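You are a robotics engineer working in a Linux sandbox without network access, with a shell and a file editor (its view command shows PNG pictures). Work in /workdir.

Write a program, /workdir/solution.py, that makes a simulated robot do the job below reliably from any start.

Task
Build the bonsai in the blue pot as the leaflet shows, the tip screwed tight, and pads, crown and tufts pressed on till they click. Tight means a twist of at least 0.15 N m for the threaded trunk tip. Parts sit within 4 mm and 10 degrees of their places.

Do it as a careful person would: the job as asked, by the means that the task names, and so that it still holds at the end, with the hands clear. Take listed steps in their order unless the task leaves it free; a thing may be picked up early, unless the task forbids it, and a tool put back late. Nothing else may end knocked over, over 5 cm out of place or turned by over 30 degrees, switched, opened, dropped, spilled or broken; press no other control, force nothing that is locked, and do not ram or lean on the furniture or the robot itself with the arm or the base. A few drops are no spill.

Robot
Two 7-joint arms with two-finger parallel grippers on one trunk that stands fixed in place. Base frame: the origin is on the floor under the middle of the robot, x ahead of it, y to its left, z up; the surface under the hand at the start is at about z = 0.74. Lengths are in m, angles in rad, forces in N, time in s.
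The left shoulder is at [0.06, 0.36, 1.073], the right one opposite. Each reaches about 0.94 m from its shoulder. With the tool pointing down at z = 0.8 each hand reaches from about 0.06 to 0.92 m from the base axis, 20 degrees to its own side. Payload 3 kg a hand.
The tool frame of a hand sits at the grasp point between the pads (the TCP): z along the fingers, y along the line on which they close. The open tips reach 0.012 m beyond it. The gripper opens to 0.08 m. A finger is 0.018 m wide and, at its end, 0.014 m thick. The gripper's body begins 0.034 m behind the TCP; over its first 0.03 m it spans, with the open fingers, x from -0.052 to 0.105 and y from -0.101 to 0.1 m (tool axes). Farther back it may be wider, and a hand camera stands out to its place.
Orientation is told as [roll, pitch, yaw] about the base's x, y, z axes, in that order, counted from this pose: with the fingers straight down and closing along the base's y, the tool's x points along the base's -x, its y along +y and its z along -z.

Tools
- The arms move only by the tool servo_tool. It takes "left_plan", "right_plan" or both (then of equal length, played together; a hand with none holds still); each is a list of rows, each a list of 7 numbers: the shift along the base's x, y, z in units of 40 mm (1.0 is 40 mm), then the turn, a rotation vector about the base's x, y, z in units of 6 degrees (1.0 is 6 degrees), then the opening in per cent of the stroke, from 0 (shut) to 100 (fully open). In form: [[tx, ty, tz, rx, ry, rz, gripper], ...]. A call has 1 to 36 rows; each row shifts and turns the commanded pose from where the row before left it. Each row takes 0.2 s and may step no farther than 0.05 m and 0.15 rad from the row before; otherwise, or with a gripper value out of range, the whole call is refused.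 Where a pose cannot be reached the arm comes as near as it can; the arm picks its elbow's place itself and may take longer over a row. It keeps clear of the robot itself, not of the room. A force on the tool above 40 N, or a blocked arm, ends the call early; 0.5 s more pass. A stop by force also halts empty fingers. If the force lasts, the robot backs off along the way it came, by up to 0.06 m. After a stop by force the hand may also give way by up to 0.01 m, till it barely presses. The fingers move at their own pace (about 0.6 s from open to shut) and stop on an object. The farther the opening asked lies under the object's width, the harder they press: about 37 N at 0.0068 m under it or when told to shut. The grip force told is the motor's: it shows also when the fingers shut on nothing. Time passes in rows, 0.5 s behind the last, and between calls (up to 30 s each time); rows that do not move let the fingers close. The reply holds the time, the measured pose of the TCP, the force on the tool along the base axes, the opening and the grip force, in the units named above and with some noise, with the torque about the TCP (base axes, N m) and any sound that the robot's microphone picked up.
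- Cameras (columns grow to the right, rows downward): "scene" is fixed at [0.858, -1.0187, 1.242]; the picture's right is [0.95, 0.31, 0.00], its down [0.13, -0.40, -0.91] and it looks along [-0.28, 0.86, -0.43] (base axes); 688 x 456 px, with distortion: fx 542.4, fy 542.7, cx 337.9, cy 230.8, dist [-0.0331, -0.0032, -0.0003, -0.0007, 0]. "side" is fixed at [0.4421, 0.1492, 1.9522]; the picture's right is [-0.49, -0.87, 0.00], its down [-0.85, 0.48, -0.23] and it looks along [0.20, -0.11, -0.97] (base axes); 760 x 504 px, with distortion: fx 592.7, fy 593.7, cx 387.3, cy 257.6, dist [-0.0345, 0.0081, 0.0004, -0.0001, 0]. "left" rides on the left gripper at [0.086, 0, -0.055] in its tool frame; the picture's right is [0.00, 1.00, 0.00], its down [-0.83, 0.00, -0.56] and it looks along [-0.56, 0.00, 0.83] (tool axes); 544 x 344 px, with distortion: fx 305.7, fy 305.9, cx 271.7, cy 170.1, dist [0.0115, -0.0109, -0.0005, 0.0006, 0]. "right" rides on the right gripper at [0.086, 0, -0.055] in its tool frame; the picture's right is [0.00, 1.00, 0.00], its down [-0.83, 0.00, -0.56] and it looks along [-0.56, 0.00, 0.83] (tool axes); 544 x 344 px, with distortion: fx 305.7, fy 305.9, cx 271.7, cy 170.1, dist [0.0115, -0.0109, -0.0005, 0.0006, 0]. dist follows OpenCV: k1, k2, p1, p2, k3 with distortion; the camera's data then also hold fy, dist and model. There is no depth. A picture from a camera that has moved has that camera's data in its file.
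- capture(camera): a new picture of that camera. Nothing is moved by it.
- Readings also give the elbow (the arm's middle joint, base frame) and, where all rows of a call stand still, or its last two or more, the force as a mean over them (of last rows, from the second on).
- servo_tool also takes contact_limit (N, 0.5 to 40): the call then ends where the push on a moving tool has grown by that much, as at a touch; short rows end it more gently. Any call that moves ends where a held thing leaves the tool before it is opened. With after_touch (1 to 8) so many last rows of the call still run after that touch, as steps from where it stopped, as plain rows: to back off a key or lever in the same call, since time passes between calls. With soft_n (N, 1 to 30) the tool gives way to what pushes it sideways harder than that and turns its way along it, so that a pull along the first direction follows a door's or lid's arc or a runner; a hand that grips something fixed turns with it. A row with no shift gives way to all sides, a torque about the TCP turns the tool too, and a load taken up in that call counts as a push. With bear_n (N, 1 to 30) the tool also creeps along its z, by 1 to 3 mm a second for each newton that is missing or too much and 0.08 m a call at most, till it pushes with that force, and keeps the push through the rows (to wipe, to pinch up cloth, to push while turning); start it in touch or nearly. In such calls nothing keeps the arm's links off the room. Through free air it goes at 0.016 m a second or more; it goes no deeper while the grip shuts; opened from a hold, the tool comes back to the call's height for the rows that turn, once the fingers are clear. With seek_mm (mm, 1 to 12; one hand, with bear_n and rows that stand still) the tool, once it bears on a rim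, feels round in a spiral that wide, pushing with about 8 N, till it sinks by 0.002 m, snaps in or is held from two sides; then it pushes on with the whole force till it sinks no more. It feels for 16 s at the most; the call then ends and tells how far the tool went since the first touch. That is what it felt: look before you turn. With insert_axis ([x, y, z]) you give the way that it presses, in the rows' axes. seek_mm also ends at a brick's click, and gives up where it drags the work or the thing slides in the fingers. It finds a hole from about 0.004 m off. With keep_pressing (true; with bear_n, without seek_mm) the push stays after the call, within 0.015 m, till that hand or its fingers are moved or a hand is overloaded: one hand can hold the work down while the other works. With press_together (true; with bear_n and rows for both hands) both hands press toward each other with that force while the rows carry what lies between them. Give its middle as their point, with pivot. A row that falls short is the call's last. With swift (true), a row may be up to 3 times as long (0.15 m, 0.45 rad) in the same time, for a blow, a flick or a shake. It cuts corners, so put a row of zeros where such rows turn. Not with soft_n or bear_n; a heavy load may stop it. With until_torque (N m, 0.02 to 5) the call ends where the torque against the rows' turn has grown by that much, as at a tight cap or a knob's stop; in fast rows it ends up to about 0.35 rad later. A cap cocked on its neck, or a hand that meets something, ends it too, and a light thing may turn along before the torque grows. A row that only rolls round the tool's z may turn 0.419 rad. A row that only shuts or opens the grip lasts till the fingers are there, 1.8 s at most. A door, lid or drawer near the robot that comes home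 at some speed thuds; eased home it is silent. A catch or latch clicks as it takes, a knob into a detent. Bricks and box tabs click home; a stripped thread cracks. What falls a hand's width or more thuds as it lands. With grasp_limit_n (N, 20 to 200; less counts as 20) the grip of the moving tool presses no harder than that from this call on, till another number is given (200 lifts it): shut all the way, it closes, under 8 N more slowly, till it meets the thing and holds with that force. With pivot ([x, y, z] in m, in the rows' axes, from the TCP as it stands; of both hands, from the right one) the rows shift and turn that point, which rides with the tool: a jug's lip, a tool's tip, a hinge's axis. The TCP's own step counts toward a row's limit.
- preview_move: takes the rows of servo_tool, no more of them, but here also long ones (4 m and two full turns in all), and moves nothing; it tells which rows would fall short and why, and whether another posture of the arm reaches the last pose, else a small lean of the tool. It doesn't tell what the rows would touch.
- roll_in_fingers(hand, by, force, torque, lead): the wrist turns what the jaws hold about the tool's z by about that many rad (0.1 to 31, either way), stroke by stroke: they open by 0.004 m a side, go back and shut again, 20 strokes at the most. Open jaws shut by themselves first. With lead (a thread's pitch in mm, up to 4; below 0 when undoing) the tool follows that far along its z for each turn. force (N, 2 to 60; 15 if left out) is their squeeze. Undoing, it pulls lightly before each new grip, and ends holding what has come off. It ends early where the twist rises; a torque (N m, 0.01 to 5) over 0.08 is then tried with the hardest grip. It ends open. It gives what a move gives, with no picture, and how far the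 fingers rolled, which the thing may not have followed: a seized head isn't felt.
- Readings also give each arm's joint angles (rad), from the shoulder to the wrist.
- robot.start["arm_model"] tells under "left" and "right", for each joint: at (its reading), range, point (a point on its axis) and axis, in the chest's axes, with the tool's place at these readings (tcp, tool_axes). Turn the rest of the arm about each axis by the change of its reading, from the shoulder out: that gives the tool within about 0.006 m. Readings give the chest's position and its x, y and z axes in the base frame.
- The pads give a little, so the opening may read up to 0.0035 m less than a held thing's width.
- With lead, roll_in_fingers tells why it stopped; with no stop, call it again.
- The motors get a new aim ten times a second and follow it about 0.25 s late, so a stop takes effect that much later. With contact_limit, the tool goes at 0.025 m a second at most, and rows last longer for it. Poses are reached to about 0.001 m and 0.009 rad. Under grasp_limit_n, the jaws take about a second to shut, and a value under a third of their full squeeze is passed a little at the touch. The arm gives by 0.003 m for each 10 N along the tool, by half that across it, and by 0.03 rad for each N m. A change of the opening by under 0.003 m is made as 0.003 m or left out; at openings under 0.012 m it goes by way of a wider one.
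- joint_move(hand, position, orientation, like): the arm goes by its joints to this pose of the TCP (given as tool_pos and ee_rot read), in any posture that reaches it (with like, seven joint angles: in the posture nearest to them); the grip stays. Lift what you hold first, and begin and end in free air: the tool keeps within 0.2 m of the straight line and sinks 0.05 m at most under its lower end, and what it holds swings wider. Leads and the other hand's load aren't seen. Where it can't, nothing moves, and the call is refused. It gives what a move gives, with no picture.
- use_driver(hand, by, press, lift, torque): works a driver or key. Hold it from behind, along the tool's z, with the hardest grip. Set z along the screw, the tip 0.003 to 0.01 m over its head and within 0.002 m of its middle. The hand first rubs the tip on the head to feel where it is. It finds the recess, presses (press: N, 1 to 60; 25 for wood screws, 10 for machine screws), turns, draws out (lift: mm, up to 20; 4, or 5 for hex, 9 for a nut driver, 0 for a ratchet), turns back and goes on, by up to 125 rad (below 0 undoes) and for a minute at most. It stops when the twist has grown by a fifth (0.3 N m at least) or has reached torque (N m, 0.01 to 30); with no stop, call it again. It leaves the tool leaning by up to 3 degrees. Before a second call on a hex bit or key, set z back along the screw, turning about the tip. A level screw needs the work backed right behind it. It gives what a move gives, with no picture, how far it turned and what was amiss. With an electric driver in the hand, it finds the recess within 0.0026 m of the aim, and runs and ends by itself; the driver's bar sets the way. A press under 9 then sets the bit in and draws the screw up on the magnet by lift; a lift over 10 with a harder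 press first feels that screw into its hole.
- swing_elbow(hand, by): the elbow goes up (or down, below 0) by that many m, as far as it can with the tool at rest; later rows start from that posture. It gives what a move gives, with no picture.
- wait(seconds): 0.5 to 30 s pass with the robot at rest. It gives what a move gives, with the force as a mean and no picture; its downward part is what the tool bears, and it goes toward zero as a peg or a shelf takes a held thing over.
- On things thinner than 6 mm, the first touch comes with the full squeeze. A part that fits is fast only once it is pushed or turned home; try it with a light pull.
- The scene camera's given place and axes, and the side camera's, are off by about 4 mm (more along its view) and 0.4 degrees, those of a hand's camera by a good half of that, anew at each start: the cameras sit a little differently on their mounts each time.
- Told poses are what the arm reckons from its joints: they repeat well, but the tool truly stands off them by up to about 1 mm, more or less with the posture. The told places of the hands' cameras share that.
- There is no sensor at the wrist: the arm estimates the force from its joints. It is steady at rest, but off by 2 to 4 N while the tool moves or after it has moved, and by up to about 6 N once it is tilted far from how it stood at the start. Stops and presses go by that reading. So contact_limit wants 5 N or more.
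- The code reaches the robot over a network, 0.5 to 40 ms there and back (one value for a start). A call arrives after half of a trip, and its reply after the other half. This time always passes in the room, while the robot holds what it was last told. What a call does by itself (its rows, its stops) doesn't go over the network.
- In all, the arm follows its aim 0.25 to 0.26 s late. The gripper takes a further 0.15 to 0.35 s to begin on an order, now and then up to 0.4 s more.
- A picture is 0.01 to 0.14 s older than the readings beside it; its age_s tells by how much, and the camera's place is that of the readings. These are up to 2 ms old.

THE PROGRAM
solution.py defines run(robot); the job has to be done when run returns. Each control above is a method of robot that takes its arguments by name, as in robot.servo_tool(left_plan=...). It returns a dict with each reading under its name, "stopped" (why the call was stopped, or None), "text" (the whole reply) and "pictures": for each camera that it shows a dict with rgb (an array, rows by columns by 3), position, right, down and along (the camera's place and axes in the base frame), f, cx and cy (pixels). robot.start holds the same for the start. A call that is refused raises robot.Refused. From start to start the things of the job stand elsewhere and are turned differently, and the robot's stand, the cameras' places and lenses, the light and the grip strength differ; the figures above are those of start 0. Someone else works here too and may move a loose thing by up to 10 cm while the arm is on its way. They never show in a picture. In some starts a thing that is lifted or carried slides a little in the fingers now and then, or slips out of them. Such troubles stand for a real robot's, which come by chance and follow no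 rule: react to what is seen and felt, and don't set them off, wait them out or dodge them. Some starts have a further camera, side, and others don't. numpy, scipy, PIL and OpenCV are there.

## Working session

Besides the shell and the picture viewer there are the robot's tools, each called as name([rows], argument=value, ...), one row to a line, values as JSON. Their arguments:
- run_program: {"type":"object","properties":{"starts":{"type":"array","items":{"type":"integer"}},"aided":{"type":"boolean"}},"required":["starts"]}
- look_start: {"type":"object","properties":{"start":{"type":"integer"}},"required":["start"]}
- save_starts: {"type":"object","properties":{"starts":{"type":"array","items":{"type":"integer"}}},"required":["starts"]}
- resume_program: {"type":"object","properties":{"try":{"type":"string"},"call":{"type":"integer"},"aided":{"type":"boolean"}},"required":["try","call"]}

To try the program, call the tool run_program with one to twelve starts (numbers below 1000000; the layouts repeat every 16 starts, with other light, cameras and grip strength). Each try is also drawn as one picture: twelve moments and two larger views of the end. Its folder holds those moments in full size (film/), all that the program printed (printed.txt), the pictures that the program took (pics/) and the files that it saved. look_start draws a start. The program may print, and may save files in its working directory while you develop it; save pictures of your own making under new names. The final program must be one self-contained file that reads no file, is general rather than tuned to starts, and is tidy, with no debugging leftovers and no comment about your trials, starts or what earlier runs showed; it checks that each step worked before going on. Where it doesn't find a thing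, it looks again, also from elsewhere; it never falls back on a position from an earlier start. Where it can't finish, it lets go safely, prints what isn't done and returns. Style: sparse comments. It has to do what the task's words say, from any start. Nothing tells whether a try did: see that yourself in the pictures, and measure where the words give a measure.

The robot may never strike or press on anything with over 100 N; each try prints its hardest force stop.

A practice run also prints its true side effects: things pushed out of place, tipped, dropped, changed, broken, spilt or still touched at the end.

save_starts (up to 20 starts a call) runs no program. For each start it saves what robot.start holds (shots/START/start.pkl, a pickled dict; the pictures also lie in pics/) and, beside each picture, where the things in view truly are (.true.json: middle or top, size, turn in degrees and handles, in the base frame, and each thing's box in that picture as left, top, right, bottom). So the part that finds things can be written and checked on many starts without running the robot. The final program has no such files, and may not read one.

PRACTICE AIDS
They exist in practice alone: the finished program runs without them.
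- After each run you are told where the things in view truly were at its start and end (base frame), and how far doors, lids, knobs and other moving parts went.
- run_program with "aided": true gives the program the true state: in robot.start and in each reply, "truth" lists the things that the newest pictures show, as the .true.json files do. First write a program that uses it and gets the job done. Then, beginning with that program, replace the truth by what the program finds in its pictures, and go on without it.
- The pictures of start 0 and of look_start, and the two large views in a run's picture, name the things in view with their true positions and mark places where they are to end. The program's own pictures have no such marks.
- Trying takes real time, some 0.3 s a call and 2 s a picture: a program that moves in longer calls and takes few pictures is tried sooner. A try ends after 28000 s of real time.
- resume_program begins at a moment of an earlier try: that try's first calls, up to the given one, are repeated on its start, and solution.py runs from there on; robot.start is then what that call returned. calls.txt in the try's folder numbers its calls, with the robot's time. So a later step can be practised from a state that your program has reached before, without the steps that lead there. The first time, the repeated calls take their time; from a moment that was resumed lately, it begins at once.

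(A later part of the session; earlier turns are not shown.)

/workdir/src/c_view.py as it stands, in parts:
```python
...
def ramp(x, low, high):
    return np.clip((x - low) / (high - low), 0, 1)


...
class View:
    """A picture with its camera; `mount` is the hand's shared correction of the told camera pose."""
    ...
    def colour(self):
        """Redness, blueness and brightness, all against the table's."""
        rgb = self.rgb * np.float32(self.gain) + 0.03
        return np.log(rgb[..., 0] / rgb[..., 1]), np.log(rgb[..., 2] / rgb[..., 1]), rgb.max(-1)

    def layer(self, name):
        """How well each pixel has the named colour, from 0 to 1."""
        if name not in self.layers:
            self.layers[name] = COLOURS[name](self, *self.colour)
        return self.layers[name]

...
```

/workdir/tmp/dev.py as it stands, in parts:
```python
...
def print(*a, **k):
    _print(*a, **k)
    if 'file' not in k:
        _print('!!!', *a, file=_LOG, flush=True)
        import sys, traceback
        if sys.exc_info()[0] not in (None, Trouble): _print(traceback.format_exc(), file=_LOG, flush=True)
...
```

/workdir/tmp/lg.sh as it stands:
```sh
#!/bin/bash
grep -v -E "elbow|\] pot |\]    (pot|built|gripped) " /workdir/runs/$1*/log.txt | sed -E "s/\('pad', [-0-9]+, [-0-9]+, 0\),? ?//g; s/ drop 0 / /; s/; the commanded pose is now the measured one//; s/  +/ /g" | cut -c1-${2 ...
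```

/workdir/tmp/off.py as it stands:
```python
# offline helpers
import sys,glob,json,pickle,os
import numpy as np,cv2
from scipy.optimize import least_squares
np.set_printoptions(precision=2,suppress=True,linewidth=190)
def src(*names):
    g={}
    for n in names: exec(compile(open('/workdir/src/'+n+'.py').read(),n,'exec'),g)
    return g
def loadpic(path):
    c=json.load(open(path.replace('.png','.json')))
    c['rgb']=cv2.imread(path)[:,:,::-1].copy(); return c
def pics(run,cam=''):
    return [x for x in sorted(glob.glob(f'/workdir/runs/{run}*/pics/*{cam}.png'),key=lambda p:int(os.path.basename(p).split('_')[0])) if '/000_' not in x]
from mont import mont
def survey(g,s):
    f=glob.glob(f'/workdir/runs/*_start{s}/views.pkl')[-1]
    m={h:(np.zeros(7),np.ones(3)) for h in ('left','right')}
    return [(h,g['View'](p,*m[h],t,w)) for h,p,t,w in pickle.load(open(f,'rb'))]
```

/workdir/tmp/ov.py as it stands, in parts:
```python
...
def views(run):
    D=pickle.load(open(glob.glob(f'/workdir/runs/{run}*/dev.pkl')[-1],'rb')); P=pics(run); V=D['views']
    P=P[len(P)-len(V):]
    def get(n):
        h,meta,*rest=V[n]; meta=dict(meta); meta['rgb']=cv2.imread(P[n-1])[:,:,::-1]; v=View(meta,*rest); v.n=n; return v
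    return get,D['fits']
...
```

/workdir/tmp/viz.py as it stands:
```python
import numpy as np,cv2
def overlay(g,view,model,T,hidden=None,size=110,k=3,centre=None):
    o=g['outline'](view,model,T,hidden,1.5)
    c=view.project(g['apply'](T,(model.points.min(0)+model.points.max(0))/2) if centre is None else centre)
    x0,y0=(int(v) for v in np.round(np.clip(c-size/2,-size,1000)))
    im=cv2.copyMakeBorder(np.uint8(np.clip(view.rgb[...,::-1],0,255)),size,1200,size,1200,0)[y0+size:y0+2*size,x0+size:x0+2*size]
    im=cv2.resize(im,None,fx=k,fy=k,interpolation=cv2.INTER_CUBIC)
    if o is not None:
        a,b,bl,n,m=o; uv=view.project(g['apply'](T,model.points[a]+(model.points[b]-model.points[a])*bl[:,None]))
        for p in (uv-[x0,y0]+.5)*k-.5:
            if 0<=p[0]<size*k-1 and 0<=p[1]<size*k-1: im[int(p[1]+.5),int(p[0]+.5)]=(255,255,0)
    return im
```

```bash
cd /workdir; awk '/== 3 tuft/,/== 5/' runs/041_start109/log.txt | cut -c1-260; ls runs/041_start109; sed -n 170,180p runs/041_start109/calls.txt | cut -c1-250; cat tmp/sum.sh; grep -B3 -A3 "snap\|click" runs/047_start120/log.txt | cut -c1-200 | head -60
```

```text
[298|154|c150] == 3 tuft
[298|159|c150] plan tuft right cost 1.08 lean -0 w 28 at [0.  0.  7.5] drop 0 from [ 700.  -122.5  757.1] z[0.0, 0.0, -1.0] h-140.0 to [670.3 112.2 803.4] z[0.0, 0.0, -1.0] h-30.0
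[314|159|c153]    part [38] [1.6 1.7 0. ]mm [-0.  0. -0.]deg share 1.00 n57 last 1.00 n57
[316|160|c155]    part [38, 39] [-0.3  0.1 -0.1]mm [-0.  0. -0.]deg share 0.99 n137 last 1.00 n80
[325|160|c162]   took tuft w 0.0264 grip 25.8
[332|160|c165]    held [40] [1.4 0.2 0.2]mm [-0.  -0.2  0. ]deg share 0.90 n62 last 0.90 n62
[332|160|c165]    pot [40] [-0.4 -0.6  0.3]mm [-0.  -0.  -0.1]deg share 0.92 n678 last 0.92 n678
[335|160|c169]    held [41] [ 0.1  0.1 -0.9]mm [-0.   0.1  0. ]deg share 0.98 n60 last 0.98 n60
[335|160|c169]    pot [40, 41] [-0.2 -0.2  0. ]mm [-0.  -0.  -0.1]deg share 0.82 n1321 last 0.74 n645
[339|160|c172]   lowered to -0.3 (asked -2) off [-0.4 -0.2 -0.3]mm [-0.4 -0.1  0. ]deg F [-0.9, 0.3, 1.9] w 0.026
[341|160|c173]   pressed 19 seek 0 off [ 0.4  0.2 -2.9]mm [-0.2 -0.4  0. ]deg F [-9.2, -6.4, 18.2] w 0.026
[343|160|c174]   pressed 24 seek 0 off [ 0.4  0.3 -3.2]mm [ 0.1 -0.6  0. ]deg F [-8.7, -7.0, 22.9] w 0.026
[345|160|c175]   pressed 29 seek 0 off [ 0.5  0.3 -3.4]mm [ 0.3 -0.7  0.1]deg F [-12.4, -10.2, 29.7] w 0.026
[349|160|c178] == 4 tuft
[349|166|c178] plan tuft left cost 1.09 lean -0 w 28 at [0.  0.  7.5] drop 0 from [ 480.  -117.5  757.1] z[0.0, 0.0, -1.0] h180.0 to [729.8 108.9 803.4] z[-0.0, 0.0, -1.0] h-150.0
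[369|166|c182]     elbow 2 left [0.37, 0.6, 0.52, 1.87, -0.42, 0.79, 1.12] [0.74, 0.53, 0.12, 1.88, -0.09, 0.74, 0.91]
[369|166|c183]    part [42] [ 0.1  0.2 -0. ]mm [0. 0. 0.]deg share 1.00 n58 last 1.00 n58
[372|166|c186]    part [42, 43] [-0.   0.1 -0. ]mm [0. 0. 0.]deg share 0.99 n139 last 0.98 n81
[380|166|c192]   took tuft w 0.0256 grip 26.1
[386|167|c195]    held [44] [ 0.6  0.2 -0.7]mm [ 0.  -0.3 -0. ]deg share 0.98 n59 last 0.98 n59
[386|167|c195]    pot [44] [0.4 0.1 0.7]mm [-0. -0.  0.]deg share 0.93 n652 last 0.93 n652
[388|167|c198]    held [45] [ 0.7  0.  -0.3]mm [ 0.  -0.3 -0. ]deg share 0.97 n59 last 0.97 n59
[388|167|c198]    pot [44, 45] [-0.1  0.1  0.1]mm [0.  0.  0.1]deg share 0.82 n1298 last 0.81 n651
[392|167|c200]   lowered to 6.3 (asked -2) off [0.1 0.3 6.3]mm [ 0.  -0.1  0.1]deg F [1.5, 1.2, 0.2] w 0.0256
[392|167|c201]     left stopped: stopped in row 3 (left hand): it sank and bears again, or is held from two sides; the commanded pose is now the measured one | heard snap F [-0.1, -0.3, 1.0] w 0.0256 z 0.8031 [(' first touch', [-0.0009, 0.0002, -0.0073])]
[394|167|c201]   pressed 19 seek 6 off [-0.6  0.4 -0.8]mm [-0.  -0.7 -0. ]deg F [-0.1, -0.3, 1.0] w 0.0256
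[397|167|c203] == 5 red section
bench.pkl
calls.txt
dev.pkl
film
film.png
log.txt
pics
printed.txt
solution.py
170 336.1 s servo_tool
171 336.9 s servo_tool
172 339.4 s servo_tool
173 341.3 s servo_tool
174 343.2 s servo_tool
175 345.2 s servo_tool
176 346.1 s servo_tool
177 347.5 s servo_tool
178 349.2 s servo_tool
179 361.4 s servo_tool
180 367.0 s servo_tool
#!/bin/bash
# sum.sh run-number: one line per try + troubles
for d in /workdir/runs/$1_*; do echo "$(basename $d): $(tail -1 $d/calls.txt | cut -d' ' -f1-3) | $(grep -h '^!!!' $d/log.txt | cut -c5-70 | uniq -c | sed 's/^ *1 //; s/^ *//' | tr '\n' ';')"; done
[351|79|c198]    pot [52, 53] [0.  0.1 0.6]mm [-0.   0.  -0.1]deg share 0.81 n1270 last 0.73 n626
[355|79|c201]   lowered to 0.4 (asked -2) off [-0.1 -0.1  0.4]mm [-0.  -0.1  0. ]deg F [-1.4, -0.2, 4.2] w 0.0258
[357|79|c202]   pressed 19 seek 0 off [ 0.1 -0.1  0.1]mm [-0.1 -0.2  0. ]deg F [-6.9, 4.7, 18.2] w 0.0258
[357|79|c203]     left stopped: None | heard snap F [-8.7, 6.9, 24.5] w 0.0258 z 0.8024 []
[359|79|c203]   pressed 24 seek 0 off [ 0.2 -0.1 -0.8]mm [-0.  -0.1  0. ]deg F [-8.7, 6.9, 24.5] w 0.0258
[363|79|c205] == 4 tuft
[363|85|c205] plan tuft left cost 1.07 lean -0 w 28 at [0.  0.  7.5] drop 0 from [ 380.  -110.   756.3] z[0.0, 0.0, -1.0] h180.0 to [546.9   9.9 802.6] z[0.0, 0.0, -1.0] h120.0
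--
[391|86|c223]    pot [56, 57] [-0.1 -0.   0.5]mm [-0. -0. -0.]deg share 0.94 n1245 last 0.93 n640
[395|86|c225]   lowered to 0.1 (asked -2) off [ 0.2 -0.4  0.1]mm [ 0.1 -0.1  0.1]deg F [-0.8, -0.5, 1.9] w 0.0255
[397|86|c226]   pressed 19 seek 0 off [ 0.4 -0.3 -0.4]mm [ 0.1 -0.2  0.1]deg F [-6.9, 4.1, 18.7] w 0.0255
[397|86|c227]     left stopped: None | heard snap F [-7.4, 6.0, 23.4] w 0.0255 z 0.8025 []
[399|86|c227]   pressed 24 seek 0 off [-0.2 -0.2 -1.2]mm [ 0.1 -0.1  0. ]deg F [-7.4, 6.0, 23.4] w 0.0255
[403|86|c229] == 5 red section
[403|86|c229] plan red left cost 1.90 lean -41 w 41 at [0. 0. 5.] drop 39 from [351.9 360.4 758.1] z[-0.52, 0.34, -0.78] h146.2 to [605.2  -4.6 815.1] z[0.09, -0.65, -0.75] h-82.0
--
[846|105|c420]    pot [91, 92] [-0.   0.3  0.3]mm [ 0.  -0.   0.1]deg share 0.78 n1295 last 0.77 n588
[846|105|c420]    built [91, 92] [-0.2 -0.   0. ]mm [-0.   0.   0.3]deg share 0.77 n374 last 0.84 n200
[851|105|c423]   lowered to 1.5 (asked -2) off [0.3 0.9 1.5]mm [0.1 0.1 0.3]deg F [-2.6, -0.7, 1.2] w 0.049
[851|105|c424]     left stopped: None | heard snap F [-9.3, 5.7, 17.7] w 0.0486 z 0.8418 []
[853|105|c424]   pressed 19 seek 0 off [0.1 1.3 0.2]mm [0.1 0.  0.3]deg F [-9.3, 5.7, 17.7] w 0.0486
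[857|105|c426] == 12 pad on the red section
[857|106|c426] plan pad right cost 0.40 lean -0 w 52 at [0. 0. 5.] drop 0 from [ 672.5 -210.   753.8] z[0.0, 0.0, -1.0] h-30.0 to [565.8  87.8 839.3] z[0.0, 0.0, -1.0] h-40.0
--
[887|107|c443]    built [95, 96] [ 0.3 -0.3  0.4]mm [0.3 0.  0.3]deg share 0.91 n319 last 0.92 n190
[891|107|c445]   lowered to 0.3 (asked -2) off [-0.2  0.1  0.3]mm [-0.3  0.   0.1]deg F [-0.7, -0.7, 7.3] w 0.0486
[893|107|c446]   pressed 19 seek 0 off [-0.1  0.3  0. ]mm [-0.2 -0.1  0.1]deg F [-4.7, -4.9, 18.6] w 0.0486
[893|107|c447]     right stopped: None | heard snap F [-5.7, -6.3, 23.6] w 0.0486 z 0.8379 []
[895|107|c447]   pressed 24 seek 0 off [ 0.1  0.1 -2.8]mm [-0.2 -0.1  0.2]deg F [-5.7, -6.3, 23.6] w 0.0486
[898|107|c449] == 13 pad on the yellow section
[898|108|c449] plan pad right cost 0.42 lean -0 w 52 at [0. 0. 5.] drop 0 from [ 487.5 -202.5  753.8] z[0.0, 0.0, -1.0] h-80.0 to [ 597.7 -118.2  865.3] z[-0.0, 0.0, -1.0] h110.0
--
[925|110|c466]    pot [99, 100] [-0.  -0.1  0.3]mm [ 0. -0.  0.]deg share 0.88 n1140 last 0.85 n668
[925|110|c466]    built [99, 100] [ 0.3 -0.4  0.2]mm [-0.1 -0.1  0.1]deg share 0.97 n321 last 0.98 n192
[931|110|c470]   lowered to 0.9 (asked -2) off [-0.6  0.5  0.9]mm [ 0.  -0.   0.2]deg F [-1.8, -0.7, 2.3] w 0.0483
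[931|110|c471]     right stopped: None | heard snap F [-7.1, -1.2, 16.2] w 0.0483 z 0.8656 []
[933|110|c471]   pressed 19 seek 0 off [-0.8  0.6 -0.6]mm [ 0.  -0.   0.2]deg F [-7.1, -1.2, 16.2] w 0.0483
[936|110|c473] == 14 pad on the yellow section
[936|110|c473] plan pad right cost 0.34 lean -0 w 52 at [0. 0. 5.] drop 0 from [ 752.5 -175.   753.8] z[0.0, 0.0, -1.0] h-0.0 to [651.1 -92.8 865.3] z[0.0, 0.0, -1.0] h170.0
--
[971|113|c492]    pot [103, 104] [-0.3 -0.   0.5]mm [-0.  -0.  -0.1]deg share 0.87 n1366 last 0.88 n801
[971|113|c492]    built [103, 104] [ 0.4 -0.5 -0.5]mm [0.2 0.1 0.7]deg share 0.89 n309 last 0.93 n183
[974|113|c494]   lowered to 9.9 (asked -2) off [0.5 0.4 9.9]mm [-0.2 -0.1  0. ]deg F [1.3, 0.8, 2.1] w 0.0486
[974|113|c495]     right stopped: stopped in row 3 (right hand): it sank and bears again, or is held from two sides; the commanded pose is now the measured one | heard snap F [1.1, -0.2, 2.2] w 0.0486
[980|113|c495]   pressed 19 seek 6 off [-2.7  0.8  0.4]mm [-0.  -0.5  0. ]deg F [1.1, -0.2, 2.2] w 0.0486
[983|113|c497] == 15 pad on the blue section
[983|113|c497] plan pad right cost 0.50 lean -0 w 52 at [0. 0. 5.] drop 0 from [ 470.  -277.5  753.8] z[0.0, 0.0, -1.0] h-80.0 to [682.8 -28.3 891.3] z[0.0, 0.0, -1.0] h-20.0
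--
[1008|115|c516]    pot [107, 108] [ 0.  -0.2  0.3]mm [-0. -0. -0.]deg share 0.81 n1059 last 0.81 n459
[1008|115|c516]    built [107, 108] [-0.1  0.1  0.3]mm [0.  0.  0.8]deg share 0.80 n179 last 0.89 n76
[1012|115|c518]   lowered to 0.6 (asked -2) off [-0.1 -0.2  0.6]mm [-0.   0.3  0. ]deg F [-1.4, -1.0, 4.1] w 0.049
[1012|115|c519]     right stopped: None | heard snap F [-3.5, -2.4, 20.1] w 0.049 z 0.8911 []
[1014|115|c519]   pressed 19 seek 0 off [ 0.8  0.3 -1. ]mm [-0.  0.  0.]deg F [-3.5, -2.4, 20.1] w 0.049
[1018|115|c521] == 16 pad on the blue section
[1018|115|c521] plan pad right cost 0.26 lean -0 w 52 at [0. 0. 5.] drop 0 from [ 677.5 -342.5  753.8] z[0.0, 0.0, -1.0] h180.0 to [670.6  27.6 891.3] z[0.0, 0.0, -1.0] h-110.0
--
[1045|116|c540]    pot [111, 112] [-0.2  0.1 -0. ]mm [-0.   0.1 -0.1]deg share 0.81 n818 last 0.76 n456
[1045|116|c540]    built [111, 112] [ 0.   0.2 -0.2]mm [-0.1 -0.   0.6]deg share 0.99 n270 last 0.99 n158
[1049|116|c542]   lowered to 1.5 (asked -2) off [-0.3 -0.   1.5]mm [-0.1 -0.1  0.2]deg F [-0.6, -2.1, 5.8] w 0.0483
[1049|116|c543]     right stopped: None | heard snap F [-3.3, -5.1, 18.7] w 0.0483 z 0.8913 []
```

```bash
cd /workdir; cat tmp/r2.py; cat tmp/sim.py | head -60; ls runs | tail -5; bash tmp/lg.sh 054 200 | head -70; cat src/c_view.py
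```

```text
from sim import *
import time
from ov import views
def vs(run,ns):
    get,f=views(run); V=[View.__new__(View) for _ in ns]
    for v,n in zip(V,ns): v.__dict__.update(get(n).__dict__)
    return V
for run,call,kind,n,xy in (('036_start88',352,'medium rock',23,None),('038_start88',524,'medium rock',80,(.399,-.196)),('039_start101',144,'medium rock',44,(.552,.0755)),('039_start97',163,'small rock',49,(.4786,-.1086)),('042_start113',96,'large rock',37,(.47,-.1434)),
    ('047_start121',119,'medium rock',42,(.7666,.129)),('047_start122',252,'small rock',70,(.589,-.193)),('049_start103',234,'large rock',35,(.836,-.058)),('049_start103',334,'large rock',63,(.83,-.068))):
    try: B=state(run,call)
    except Exception as e: print(run,repr(e)); continue
    b=B.bench; V=vs(run,range(n-2,n+1)); hidden=b.masks(V,b.pot_bodies()); middle=np.r_[xy or (.575,-.275),b.floor+middle_of(kind)[2]]
    middles = [middle, *(middle + ring(0, 0, 0, 0.006, 4))]; t=time.time(); out=[]
    for tilt,yaw in postures(kind):
        R = yawed(yaw) @ turn([0, tilt, 0])
        fit=max((fit_pose(MODELS[kind], pose(R, m - R @ middle_of(kind)), V, doubt(0.006, 0.006, 0.12 if tilt == ROCK_LEAN else 0.06, 0.2),(12, 9, 6, 4, 3), hidden) for m in middles),key=Fit.share)
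        out.append((round(fit.share(),2),round(np.degrees(tilt_of(fit.T)))))
    print(run,kind,out[0],max(out[1:]),f'{time.time()-t:.0f}s')
# dry run of the planning logic on recorded benches
from off import *
import time
g=src('a_base','b_models','c_view','d_arm','e_hand','f_find','g_bench','h_plan','i_job'); globals().update(g)
RUNS={0:'019_start0',3:'021_start3',7:'021_start7',15:'023_start63',**{s%16:f'022_start{s}' for s in (49,50,52,53,54,56,57,58,59,60,61,62)},69:'030_start69',71:'030_start71',79:'030_start79'}
def load(run):
    d,start=pickle.load(open(glob.glob(f'/workdir/runs/{run}*/bench.pkl')[-1],'rb'))
    start['pictures']=pickle.load(open('/workdir/shots/0/start.pkl','rb'))['pictures']
    class R: pass
    R.start=start; B=Dry(R); b=B.bench; b.__dict__.update(d); b.loose=[Part(*p) for p in d['loose'] if not(p[0]=='tuft' and p[1][1,3]>.55)]
    for p in b.loose:
        if p.kind=='tip': p.T=grounded('tip',p.T,b.floor_at(p.T[:2,3]))
    b.map_obstacles(); B.pot_home=b.pot
    return B
class Dry(Builder):
    def take(s,part,plan):
        plan.hand.part=part; plan.hand.hold=plan.hold.T; s.bench.loose.remove(part); s.last=plan; return True
    def set_down(s,hand,goal):
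        p=hand.part; s.out.append(f'[{p.kind} {(p.T[:2,3]*1e3).round()}->{(goal[:2,3]*1e3).round()} {s.last.cost:.1f}]'); p.T=goal; s.bench.loose.append(p); hand.part=None
    def take_stock(s): pass
    def shift_pot(s,goal):
        b=s.bench; w=difference(goal,b.pot)
        if norm(w[:3])+.1*abs(w[5])<.01: return
        sw=b.swept(goal); b.reserved=np.vstack([b.reserved,sw])
        for _ in range(8):
            if not any(map(s.move_aside,b.in_way(sw))): break
        if b.in_way(sw): s.out.append('[POT BLOCKED]'); return
        d=difference(goal,b.pot); s.out.append(f'[POT {(d[:2]*1e3).round()} {np.degrees(d[5]):.0f}]'); b.pot=goal
def state(run,call):
    B=load(run); b=B.bench
    d,home,hs=pickle.loads(pickle.load(open(glob.glob(f'/workdir/runs/{run}*/dev.pkl')[-1],'rb'))['states'][call])
    b.__dict__.update(d); b.loose=[Part(*p) for p in d['loose']]; b.built=B.steps[:d['built']]; B.pot_home=home; b.map_obstacles(); B.out=[]
    return B
if __name__=='__main__':
  for L in map(int,sys.argv[1:]):
    t=time.time(); B=load(RUNS[L]); B.out=[]
    B.place_pot(True); B.out.append(f'({time.time()-t:.0f}s)'); B.make_room(); B.out.append(f'({time.time()-t:.0f}s)')
    for s in B.steps:
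        try: p=B.fetch(s); B.out.append(f'{s.kind[:3]}{p.hand.name[0].upper()}{p.cost:.1f}')
        except Trouble as e: B.out.append(f'FAIL {e}')
        B.bench.built.append(s)
    print(L,f'{time.time()-t:.0f}s',' '.join(B.out),flush=True)
050_start103
051_start103
052_start103
053_start103
054_start120
[898|2|c449] plan pad left cost 1.25 lean -0 w 52 at [0. 0. 5.] from [ 487.5 -202.5 753.8] z[0.0, 0.0, -1.0] h90.0 to [656.9 -5.2 895.8] z[0.0, 0.0, -1.0] h-160.0
[915|2|c455] part [1] [ 1.3 -0.8 0. ]mm [-0. 0. 0.]deg share 0.99 n103 last 0.99 n103
[918|2|c459] part [1, 2] [-0.2 0.2 -0.1]mm [-0. 0. 0.]deg share 1.00 n243 last 0.99 n140
[926|2|c465] took pad w 0.049 grip 26.7
[939|5|c469] perched pad [656.9 -5.2 881.8] z[0.0, 0.0, 1.0] h20.0
[939|5|c469] plan crown right cost 0.06 lean -0 w 58 at [0. 0. 2.5] from [ 577.5 -430. 753.3] z[0.0, 0.0, -1.0] h180.0 to [ 623. -105.6 886.3] z[0.0, 0.0, -1.0] h130.0
[950|5|c474] part [3] [ 0.1 0.6 -0.1]mm [0. 0. 0.]deg share 0.98 n118 last 0.98 n118
[951|5|c476] part [3, 4] [-0.1 0.1 -0.4]mm [-0. 0. -0.]deg share 0.99 n280 last 0.99 n162
[960|5|c482] took crown w 0.0551 grip 26.7
[969|7|c486] perched crown [ 623. -105.6 872.8] z[0.0, 0.0, 1.0] h-50.0
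[1060|21|c536] perched pad [17, 18, 19, 20, 21, 22, 23, 24] [657.4 -4.9 866.6] z[0.03, -0.01, 1.0] h0.3 1.00 n276
[1060|24|c536] perched crown [17, 18, 19, 20, 21, 22, 23, 24] [553.5 -17.8 796.9] z[-0.01, -0.01, -1.0] h-179.6 0.44 n275
[1060|24|c536] loose 6 [('pad', 657, -5, 2)]
[1060|25|c536] >> shift_pot [0. 0. 0.]mm [0. 0. 0.]deg
[1060|25|c536] >> make_room 
[1060|25|c536] >> move_aside ('pad', array([657.4, -4.9]))
[1060|35|c536] plan pad right cost 1.17 lean 15 w 52 at [0. 0. 7.5] from [659.7 -4.5 882.8] z[-0.28, -0.05, -0.96] h13.7 to [ 581.9 -260. 756. ] z[-0.26, 0.0, -0.97] h-0.0
[1093|35|c541] part [25] [-1. 1.1 -0.4]mm [-0.1 -0.4 0.1]deg share 0.95 n39 last 0.95 n39
[1097|35|c545] part [25, 26] [ 0. -0.5 -0.3]mm [-0.6 -0.1 -0.2]deg share 0.95 n60 last 1.00 n20
[1106|35|c552] took pad w 0.049 grip 27.3
[1227|48|c615] travel right [0.2 0.2 0.5]mm [-0. -0.1 -0.1]deg ik [-0.03, 0.28, 0.15, 2.37, -2.42, 0.15, -0.64] real [0.71, 0.38, -0.41, 2.71, 0.13, -0.5, -2.9]
[1236|49|c621] inspect pad [ 580.4 -260. 739.8] z[0.0, 0.0, 1.0] h0.0 True True 49
[1236|52|c621] perched crown [39, 40, 41, 42, 43, 44, 45, 46] [553.4 -17.9 796.7] z[-0.01, -0.01, -1.0] h-179.9 0.45 n276
[1236|52|c621] loose 6 []
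[1236|54|c621] == 13 pad on the yellow section
[1236|54|c621] plan pad right cost 0.46 lean -0 w 52 at [0. 0. 5.] from [ 752.5 -172.5 753.8] z[0.0, 0.0, -1.0] h-0.0 to [ 597.9 -118. 865.3] z[0.0, 0.0, -1.0] h110.0
[1249|54|c624] part [50] [ 2.5 -1.5 -0. ]mm [-0. 0. -0.]deg share 1.00 n103 last 1.00 n103
[1251|54|c626] part [50, 51] [ 0.6 -0.2 -0.2]mm [-0. 0. -0.]deg share 1.00 n241 last 1.00 n138
[1260|54|c633] took pad w 0.0486 grip 27.0
[1273|56|c639] held [52] [-0.5 0.2 0.9]mm [-0. 1. -0.]deg share 0.98 n88 last 0.98 n88
[1275|56|c641] held [53] [-1.2 0.2 1.1]mm [-0. 1. -0.]deg share 0.98 n87 last 0.98 n87
[1276|56|c643] right stopped: stopped in row 1 (right hand): the force on the tool passed its limit at 40 N (the readings are from after the stop); the commanded pose is now the me | heard None F [0.7
!!! pad on the yellow section: the right arm met something
[1409|70|c711] inspect pad [ 746.7 -215.3 739.8] z[0.0, 0.0, 1.0] h0.0 True True 76
[1409|72|c711] perched crown [66, 67, 68, 69, 70, 71, 72, 73] [553.3 -18.4 795.5] z[-0.01, -0.01, -1.0] h179.4 0.46 n273
[1409|72|c711] loose 6 []
[1409|74|c711] >> shift_pot [0. 0. 0.]mm [0. 0. 0.]deg
[1409|74|c711] >> make_room 
[1409|76|c711] == 13 pad on the yellow section
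[1409|76|c711] plan pad right cost 0.40 lean -0 w 52 at [0. 0. 5.] from [ 580. -260. 753.8] z[0.0, 0.0, -1.0] h-150.0 to [ 597.8 -117.8 865.3] z[0.0, 0.0, -1.0] h110.0
[1418|76|c713] part [77] [ 0. -0.3 0. ]mm [ 0. -0. 0.]deg share 1.00 n102 last 1.00 n102
[1421|76|c717] part [77, 78] [-0.3 0. -0.1]mm [-0. -0. -0.]deg share 1.00 n240 last 0.99 n138
[1431|76|c725] took pad w 0.0486 grip 27.1
[1436|77|c727] held [79] [-0.4 0.4 1.4]mm [ 0. 1.1 -0. ]deg share 1.00 n93 last 1.00 n93
[1438|77|c729] held [80] [-0.1 0.5 1.4]mm [0. 0.9 0. ]deg share 0.97 n94 last 0.97 n94
[1440|78|c732] right stopped: stopped in row 1 (right hand): the force on the tool passed its limit at 46 N (the readings are from after the stop); the commanded pose is now the me | heard None F [0.9
!!! pad on the yellow section: the right arm met something
[1572|91|c800] inspect pad [ 566. -321. 739.8] z[0.0, 0.0, 1.0] h0.0 True True 103
[1572|94|c800] perched crown [93, 94, 95, 96, 97, 98, 99, 100] [553.6 -17.8 796.4] z[-0.01, -0.01, -1.0] h-179.0 0.45 n274
[1572|94|c800] loose 6 []
[1572|96|c800] >> shift_pot [0. 0. 0.]mm [0. 0. 0.]deg
[1572|96|c800] >> make_room 
[1572|98|c800] == 13 pad on the yellow section
[1572|98|c800] plan pad right cost 0.38 lean -0 w 52 at [0. 0. 5.] from [ 745. -215. 753.8] z[0.0, 0.0, -1.0] h180.0 to [ 598.5 -117.7 865.3] z[0.0, 0.0, -1.0] h-130.0
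[1582|98|c802] part [104] [ 1.1 -0.4 0. ]mm [ 0. -0. -0.]deg share 1.00 n102 last 1.00 n102
[1584|98|c804] part [104, 105] [-0.5 0.1 -0.1]mm [ 0. -0. -0.]deg share 0.99 n240 last 0.99 n138
[1592|98|c809] took pad w 0.0486 grip 27.3
[1595|98|c811] held [106] [-0.2 -0.1 0.5]mm [-0. 0.5 -0. ]deg share 0.99 n89 last 0.99 n89
[1598|99|c815] held [107] [-1.2 0.3 0.9]mm [ 0. 1. -0.]deg share 0.95 n88 last 0.95 n88
[1602|99|c819] lowered to 22.8 (asked -2) off [ 0.8 -0.1 22.8]mm [-0.2 -0.2 0.2]deg F [-2.0, -1.9, 5.6] w 0.0486
[1602|99|c820] right stopped: stopped in row 3 (right hand): it sank and bears again, or is held from two sides | heard None F [-0.2, 0.2, 0.9] w 0.0486 z 0.8338 [(' first touch', [-0.0107, -0.0139, -
[1611|99|c820] pressed 19 seek 6 off [ -8.2 -12.3 -31.7]mm [ 7.2 -5.7 0.4]deg F [-0.2, 0.2, 0.9] w 0.0486
[1615|99|c823] held [108] [ 0.1 -0.1 1. ]mm [-0. 0. 0.]deg share 0.89 n97 last 0.89 n97
[1617|99|c825] held [109] [ 0.4 -0.6 0.9]mm [-0.1 0.2 0. ]deg share 0.79 n92 last 0.79 n92
[1621|100|c829] lowered to 22.0 (asked -2) off [-0.5 -1. 22. ]mm [-0.2 0.3 -0.2]deg F [-2.7, -1.3, 3.3] w 0.0486
[1621|100|c830] right stopped: stopped in row 3 (right hand): it sank and bears again, or is held from two sides | heard None F [0.3, 1.7, 2.1] w 0.0486 z 0.8803 [(' first touch', [-0.0014, -0.002, -0
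[1624|100|c830] pressed 19 seek 6 off [-2. -3. 14.5]mm [ 0.1 -0.5 0.4]deg F [0.3, 1.7, 2.1] w 0.0486
[1624|100|c831] right stopped: stopped in row 3 (right hand): it sank and bears again, or is held from two sides | heard None F [-0.7, 2.4, 0.3] w 0.0486 z 0.8197 [(' first touch', [-0.0078, -0.0094, 
[1632|100|c831] pressed 24 seek 6 off [-10.3 -9.9 -45.9]mm [9.1 1.8 1.6]deg F [-0.7, 2.4, 0.3] w 0.0486
[1636|100|c834] held [110] [-0.5 -0.3 0.2]mm [-0. -0.2 0. ]deg share 0.92 n87 last 0.92 n87


# ---------------------------------------------------------------- pictures and edge fitting

MOUNT_SPREAD = np.array([0.003, 0.003, 0.003, 0.005, 0.005, 0.005, 0.0015])


def ramp(x, low, high):
    return np.clip((x - low) / (high - low), 0, 1)


def stone_colour(view, red, blue, bright):
    """Greyer than the table round about, and not in deep shade."""
    around = [cv2.resize(cv2.medianBlur(np.uint8(np.clip(x[::3, ::3], 0, 255)), 31), x.shape[::-1]).astype(np.float32)
              for x in (blue * 250 + 128, bright * 150)]
    greyer = blue - np.maximum((around[0] - 128) / 250, -0.02)
    return ramp(greyer, 0.02, 0.06) * ramp(np.abs(red), 0.16, 0.1) * ramp(bright * 150 / (around[1] + 1), 0.55, 0.75)


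COLOURS = {
    "table": lambda view, r, b, v: ramp(np.abs(r), 0.2, 0.12) * ramp(np.abs(b - 0.06), 0.26, 0.18) * ramp(v, 0.5, 0.65),
    "board": lambda view, r, b, v: ramp(np.abs(r - 0.2), 0.2, 0.14) * ramp(np.abs(b + 0.4), 0.28, 0.22) * ramp(v, 0.5, 0.65),
    "rim": lambda view, r, b, v: ramp(b - r, 0.15, 0.4) * ramp(r, 0, -0.1),
    "leaf": lambda view, r, b, v: ramp(r, -0.12, -0.26) * ramp(b, 0, -0.12),
    "lime": lambda view, r, b, v: ramp(r, -0.12, -0.26) * ramp(b - r, -0.05, -0.3),
    "pad": lambda view, r, b, v: view.layer("leaf") * (1 - view.layer("lime")),
    "tuft": lambda view, r, b, v: ramp(r, 0.22, 0.38) * ramp(b, 0.16, 0.27),
    "dark bark": lambda view, r, b, v: ramp(v, 0.68, 0.48) * ramp(r - b, 0.05, 0.17) * ramp(r, 0, 0.1),
    "lit bark": lambda view, r, b, v: ramp(v, 0.98, 0.88) * ramp(np.abs(b + 0.1), 0.16, 0.1) * ramp(r, 0.13, 0.19),
    "bark": lambda view, r, b, v: np.maximum(view.layer("dark bark"), view.layer("lit bark")),
    "red": lambda view, r, b, v: ramp(r, 0.6, 0.8) * ramp(np.abs(b), 0.27, 0.17) * ramp(v, 0.35, 0.5),
    "yellow": lambda view, r, b, v: ramp(b, -0.55, -0.75) * ramp(np.abs(r - 0.05), 0.25, 0.15) * ramp(v, 0.45, 0.6),
    "blue": lambda view, r, b, v: ramp(b, 0.3, 0.48) * ramp(r, -0.15, -0.28) * ramp(v, 0.4, 0.55),
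    "orange": lambda view, r, b, v: ramp(r, 0.33, 0.48) * ramp(b, -0.25, -0.42) * ramp(v, 0.45, 0.6),
    "white": lambda view, r, b, v: ramp(np.abs(r + 0.02), 0.18, 0.1) * ramp(b, -0.02, 0.06) * ramp(v, 0.6, 0.9),
    "stone": stone_colour,
}


class View:
    """A picture with its camera; `mount` is the hand's shared correction of the told camera pose."""

    def __init__(self, picture, mount, gain, tool, width, load=None):
        self.rgb = cv2.GaussianBlur(np.asarray(picture["rgb"], np.float32), (0, 0), 0.6)
        self.size = np.array(self.rgb.shape[1::-1])
        axes = np.array([picture[k] for k in ("right", "down", "along")], float).T
        self.told = pose(Rotation.from_matrix(axes).as_matrix(), picture["position"])
        self.told_focal = np.array([picture["f"], picture.get("fy", picture["f"])], float)
        self.centre = np.array([picture["cx"], picture["cy"]], float)
        self.dist = np.array(picture.get("dist", np.zeros(5)), float)
        self.mount, self.gain, self.tool, self.width, self.load = mount, gain, tool, width, load
        self.layers = {}

    @property
    def camera(self):
        return self.told @ nudged(np.eye(4), self.mount[:6])

    @property
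    def focal(self):
        return self.told_focal * (1 + self.mount[6])

    def local(self, points):
        camera = self.camera
        return (np.asarray(points, float) - camera[:3, 3]) @ camera[:3, :3]

    def project(self, points):
        q = self.local(points)
        z = np.maximum(q[..., 2], 1e-3)
        x, y = q[..., 0] / z, q[..., 1] / z
        k1, k2, p1, p2, k3 = self.dist
        r2 = np.minimum(x * x + y * y, 1.5)
        k = 1 + r2 * (k1 + r2 * (k2 + r2 * k3))
        xy = np.stack([x * k + 2 * p1 * x * y + p2 * (r2 + 2 * x * x),
                       y * k + 2 * p2 * x * y + p1 * (r2 + 2 * y * y)], -1)
        return xy * self.focal + self.centre

    def rays(self, pixels):
        matrix = np.array([[self.focal[0], 0, self.centre[0]], [0, self.focal[1], self.centre[1]], [0, 0, 1]])
        xy = cv2.undistortPoints(np.asarray(pixels, float).reshape(-1, 1, 2), matrix, self.dist).reshape(-1, 2)
        return unit(np.c_[xy, np.ones(len(xy))] @ self.camera[:3, :3].T)

    def at_height(self, pixels, z):
        rays, eye = self.rays(pixels), self.camera[:3, 3]
        return eye + rays * ((z - eye[2]) / np.minimum(rays[:, 2], -0.05))[:, None]

    def inside(self, uv, margin=2):
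        return np.all((uv >= margin) & (uv <= self.size - 1 - margin), -1)

    def sample(self, uv, image=None):
        image = self.rgb if image is None else image
        grid = np.asarray(uv, np.float32).reshape(len(uv), -1, 2)
        values = cv2.remap(image, grid, None, cv2.INTER_LINEAR, borderMode=cv2.BORDER_REPLICATE)
        return values.reshape(uv.shape[:-1] + image.shape[2:])

    def paint(self, canvas, points, value):
        if np.all(self.local(points)[:, 2] > 0.005):
            corners = np.clip(self.project(points), -3000, 3000).astype(np.float32)
            cv2.fillConvexPoly(canvas, np.int32(cv2.convexHull(corners) * 16), value, shift=4)

    @cached_property
    def colour(self):
        """Redness, blueness and brightness, all against the table's."""
        rgb = self.rgb * np.float32(self.gain) + 0.03
        return np.log(rgb[..., 0] / rgb[..., 1]), np.log(rgb[..., 2] / rgb[..., 1]), rgb.max(-1)

    def layer(self, name):
        """How well each pixel has the named colour, from 0 to 1."""
        if name not in self.layers:
            self.layers[name] = COLOURS[name](self, *self.colour)
        return self.layers[name]

    def mask(self, bodies=()):
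        """The pixels behind the hand's own fingers, what they hold, and the given convex bodies."""
        bodies = [*bodies, *(apply(self.tool, piece) for piece in finger_pieces(self.width))]
        if self.load is not None:
            kind, hold = self.load
            bodies += MODELS[kind].bodies(self.tool @ hold)
        mask = np.zeros(self.rgb.shape[:2], np.uint8)
        for body in bodies:
            self.paint(mask, body, 1)
        return cv2.dilate(mask, np.ones((9, 9), np.uint8)) > 0

    def from_tool(self):
        """The same picture in the tool's frame, with the load unmasked."""
        view = copy(self)
        view.told, view.tool, view.load = inverse(self.tool) @ self.told, np.eye(4), None
        return view


def outline(view, model, T, hidden=None, spacing=2.5):
    """Visible contour samples of a model: (corner a, corner b, blend, image normal, material)."""
    world = apply(T, model.points)
    uv = view.project(world)
    ahead = view.local(world)[:, 2] > 0.005
    layer = np.zeros(view.rgb.shape[:2], np.uint8)
    found = []
    for material, index in model.pieces:
        if not ahead[index].all() or np.abs(uv[index]).max() > 3000:
            continue
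        hull = index[cv2.convexHull(uv[index].astype(np.float32), returnPoints=False).ravel()]
        cv2.fillConvexPoly(layer, np.int32(uv[hull] * 16), material, shift=4)
        if material == BLANK:
            continue
        after = np.roll(hull, -1)
        side = uv[after] - uv[hull]
        length = np.linalg.norm(side, axis=1) + 1e-9
        ends = np.cumsum(length)
        along = np.arange(spacing / 2, ends[-1], spacing)
        k = np.searchsorted(ends, along)
        normal = side[k, ::-1] / length[k, None] * [1, -1]
        found.append((hull[k], after[k], 1 - (ends[k] - along) / length[k], normal, np.full(len(k), material)))
    if not found:
        return None
    a, b, blend, normal, material = (np.concatenate(x) for x in zip(*found))
    at = uv[a] + (uv[b] - uv[a]) * blend[:, None]
    keep = view.inside(at, 4)
    inner, outer = (np.int32(np.clip(at + normal * s, 0, view.size - 1) + 0.5) for s in (-1.5, 2))
    keep &= (layer[inner[:, 1], inner[:, 0]] == material) & (layer[outer[:, 1], outer[:, 0]] != material)
    beyond = layer[outer[:, 1], outer[:, 0]]
    keep &= beyond != BLANK
    for covering, covered in COVERS:
        keep &= (material != covered) | (beyond != covering)
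    if hidden is not None:
        keep &= ~hidden[inner[:, 1], inner[:, 0]] & ~hidden[outer[:, 1], outer[:, 0]]
    return tuple(x[keep] for x in (a, b, blend, normal, material)) if keep.any() else None


def edge_strength(view, at, normal, material, offsets):
    """How much like the material's border the picture looks at each offset along the normals."""
    steps = np.r_[offsets[0] - 1, offsets[0] - 0.5, offsets, offsets[-1] + 0.5, offsets[-1] + 1]
    line = at[:, None] + normal[:, None] * steps[:, None]
    across = normal[:, None, ::-1] * [1, -1]
    colour = sum(view.sample(line + across * k) for k in (-1, 0, 1)) / 3
    change = colour[:, :-4] - colour[:, 4:]
    level = (colour[:, :-4] + colour[:, 4:]).mean(-1) / 2 + 25
    strength = np.zeros(change.shape[:2])
    for m in np.unique(material):
        rows, mix = material == m, MATERIALS[m]
        strength[rows] = change[rows] @ mix if np.any(mix) else np.linalg.norm(change[rows], axis=-1) * 0.6
    return strength, level


def find_edges(view, at, normal, material, reach):
    """The nearest clear border along each normal: (pixels, weights)."""
    offsets = np.arange(-reach, reach + 0.1, 0.5)
    strength, level = edge_strength(view, at, normal, material, offsets)
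    peak = (strength[:, 1:-1] >= strength[:, :-2]) & (strength[:, 1:-1] > strength[:, 2:])
    contrast = (strength / level)[:, 1:-1]
    merit = peak * np.clip(contrast, 0, 0.5) * np.exp(-0.5 * (offsets[1:-1] / (0.7 * reach)) ** 2)
    best, rows = merit.argmax(1), np.arange(len(at))
    low, mid, high = (strength[rows, best + k] for k in range(3))
    offset = offsets[best + 1] + 0.25 * (high - low) / np.maximum(2 * mid - low - high, 1e-6)
    weight = (merit[rows, best] > 0) * np.clip((contrast[rows, best] - 0.03) / 0.12, 0, 1)
    return at + normal * np.where(weight > 0, offset, 0)[:, None], weight


class Fit:
    """A fitted pose, and for each contour sample its material and whether it was seen."""

    def __init__(self, T, material=(), seen=(), latest=0):
        self.T, self.material, self.seen, self.latest = T, np.array(material), np.array(seen), latest

    def share(self, *materials):
        seen = self.seen[np.isin(self.material, materials)] if materials else self.seen
        return float(seen.mean()) if len(seen) else 0.0

    def belied(self, least):
        """Whether the latest picture should show the contour but shows less than that share of it."""
        return self.latest > 15 and self.seen[-self.latest:].mean() < least


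def fit_pose(model, start, views, spread, reaches=(6, 4, 3, 2), hidden=None, mounts=(), fingers=False):
    """Slides the model's contours onto the pictures' edges.

    spread is the doubt about the start (shift, turn); `mounts` are refined too, if asked with the fingers' help."""
    T = start
    hidden = hidden or [view.mask() for view in views]
    spread = np.concatenate([spread] + [MOUNT_SPREAD] * len(mounts))
    for reach in reaches:
        blocks = [edge_equations(view, model, T, mask, reach, mounts) for view, mask in zip(views, hidden)]
        blocks += [edge_equations(view.from_tool(), finger_model(view.width), None, None, reach, mounts)
                   for view in views if fingers]
        blocks = [block for block in blocks if block is not None]
        if not blocks:
            return Fit(T)
        J, miss, weight, noise, material = (np.concatenate(x) for x in zip(*blocks))
        offset = np.concatenate([difference(T, start), *mounts])
        step = np.zeros(len(spread))
        for _ in range(5):
            w = (weight / noise) ** 2 / (1 + ((miss + J @ step) / np.maximum(noise, reach / 4)) ** 2) / 4
            step = -np.linalg.solve((J.T * w) @ J + np.diag(spread ** -2), (J.T * w) @ miss + offset / spread ** 2)
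        T = nudged(T, step[:6])
        for i, mount in enumerate(mounts):
            mount += step[6 + 7 * i:13 + 7 * i]
    return Fit(T, material, (weight > 0.2) & (np.abs(miss + J @ step) < 1.5 * noise), len(blocks[-1][0]))


def edge_equations(view, model, T, hidden, reach, mounts):
    """Per contour sample: its miss's derivatives, the miss, its weight, noise and material. No T: a fixed model."""
    steps, T = ([], np.eye(4)) if T is None else (np.eye(6) * 1e-5, T)
    samples = outline(view, model, T, hidden)
    if samples is None:
        return None
    a, b, blend, normal, material = samples
    local = model.points[a] + (model.points[b] - model.points[a]) * blend[:, None]
    at = view.project(apply(T, local))
    noise = np.hypot(0.4, ROUGHNESS[material] * view.focal[0] / view.local(apply(T, local))[:, 2])
    edge, weight = find_edges(view, at, normal, material, max(reach, np.round(2 * np.median(noise))))
    J = np.zeros((len(at), 6 + 7 * len(mounts)))
    for i, step in enumerate(steps):
        J[:, i] = ((view.project(apply(nudged(T, step), local)) - at) * normal).sum(1) / 1e-5
    for k, mount in enumerate(mounts):
        for i in range(7 if mount is view.mount else 0):
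            mount[i] += 1e-5
            J[:, 6 + 7 * k + i] = ((view.project(apply(T, local)) - at) * normal).sum(1) / 1e-5
            mount[i] -= 1e-5
    return J, ((at - edge) * normal).sum(1), weight, noise, material
```

```bash
cd /workdir/tmp; cat ov.py | head -40; cat > q55.py <<'E'
from sim import *
from ov import views
def vs(run,ns):
    get,f=views(run); V=[View.__new__(View) for _ in ns]
    for v,n in zip(V,ns): v.__dict__.update(get(n).__dict__)
    return V
V=vs('054_start120',range(17,25))
rows=[np.hstack([np.uint8(v.rgb[...,::-1]),np.dstack([np.uint8(v.layer('lime')*255)]*3)]) for v in V[::2]]
cv2.imwrite('a.png',cv2.resize(np.vstack(rows),None,fx=.8,fy=.8))
E
python3 q55.py
```

```text
# ov.py size k cols run [tag:]n ... : overlay the last fit (with that tag) that ends with view n
from off import *
from viz import overlay
g=src('a_base','b_models','c_view','d_arm','e_hand','f_find','g_bench','h_plan'); globals().update(g)
def views(run):
    D=pickle.load(open(glob.glob(f'/workdir/runs/{run}*/dev.pkl')[-1],'rb')); P=pics(run); V=D['views']
    P=P[len(P)-len(V):]
    def get(n):
        h,meta,*rest=V[n]; meta=dict(meta); meta['rgb']=cv2.imread(P[n-1])[:,:,::-1]; v=View(meta,*rest); v.n=n; return v
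    return get,D['fits']
def model(pts,pieces):
    m=Model.__new__(Model); m.points,m.pieces=pts.astype(float),pieces; return m
if __name__=='__main__':
  ims=[];lab=[]; size=int(sys.argv[1]); k=int(sys.argv[2]); cols=int(sys.argv[3])
  for a in sys.argv[4:]:
    if 'start' in a: get,fits=views(a); continue
    t,_,n=a.rpartition(':'); n=int(n); v=get(n)
    if t=='raw': ims.append(np.uint8(v.rgb[...,::-1])); lab.append(a); continue
    tag,ns,pts,pieces,start,T=[f for f in fits if f[1][-1]==n and (not t or f[0]==t)][-1]
    v=v.from_tool() if tag=='held' else v
    if size: ims.append(overlay(g,v,model(pts,pieces),T,None,size,k,apply(T,[0,0,.015])))
    else: ims.append(overlay(g,v,model(pts,pieces),T,None,544,k,v.camera[:3,3]+v.rays([[272,272]])[0])[:344*k])
    lab.append(f'{tag} {n}')
  mont(ims,cols,labels=lab)
```

View /workdir/tmp/a.png

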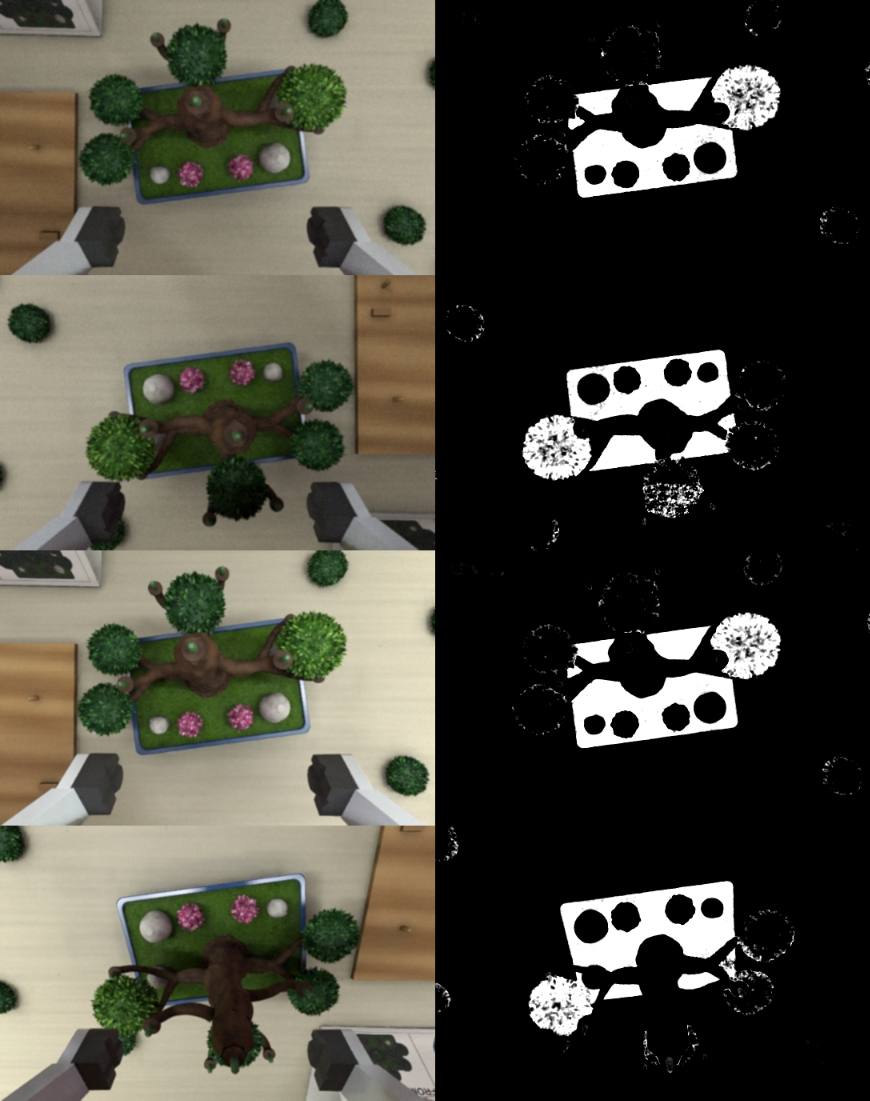

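```bash
cd /workdir/tmp; cat > q56.py <<'E'
from sim import *
from ov import views
def vs(run,ns):
    get,f=views(run); V=[View.__new__(View) for _ in ns]
    for v,n in zip(V,ns): v.__dict__.update(get(n).__dict__)
    return V
V=vs('054_start120',range(17,25))
def speck(v):
    return cv2.medianBlur(np.abs(v / cv2.medianBlur(v, 5) - 1), 5)
rows=[]
for v in V[::2]:
    s=speck(v.colour[2]); L=v.layer('lime')
    print(np.percentile(s[L>.9],[10,25,50,75,90]).round(3).tolist())
    rows.append(np.hstack([np.dstack([np.uint8(np.clip(s*2500,0,255))]*3),np.dstack([np.uint8(L*ramp(s,.015,.035)*255)]*3)]))
cv2.imwrite('a.png',cv2.resize(np.vstack(rows),None,fx=.8,fy=.8))
E
python3 q56.py; grep -n '"lime"' ../src/*.py
```

```text
[0.011, 0.014, 0.019, 0.029, 0.056]
[0.011, 0.015, 0.021, 0.032, 0.069]
[0.009, 0.012, 0.017, 0.027, 0.066]
[0.009, 0.013, 0.018, 0.029, 0.076]
../src/c_view.py:25:    "lime": lambda view, r, b, v: ramp(r, -0.12, -0.26) * ramp(b - r, -0.05, -0.3),
../src/c_view.py:26:    "pad": lambda view, r, b, v: view.layer("leaf") * (1 - view.layer("lime")),
../src/f_find.py:275:                                                       "leaf", "lime", "tuft", "stone", "bark", "table", "board")
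../src/g_bench.py:162:        colour = "stone" if kind in HOLLOWS else {"crown": "lime", "tip": "bark"}.get(kind, kind)
```

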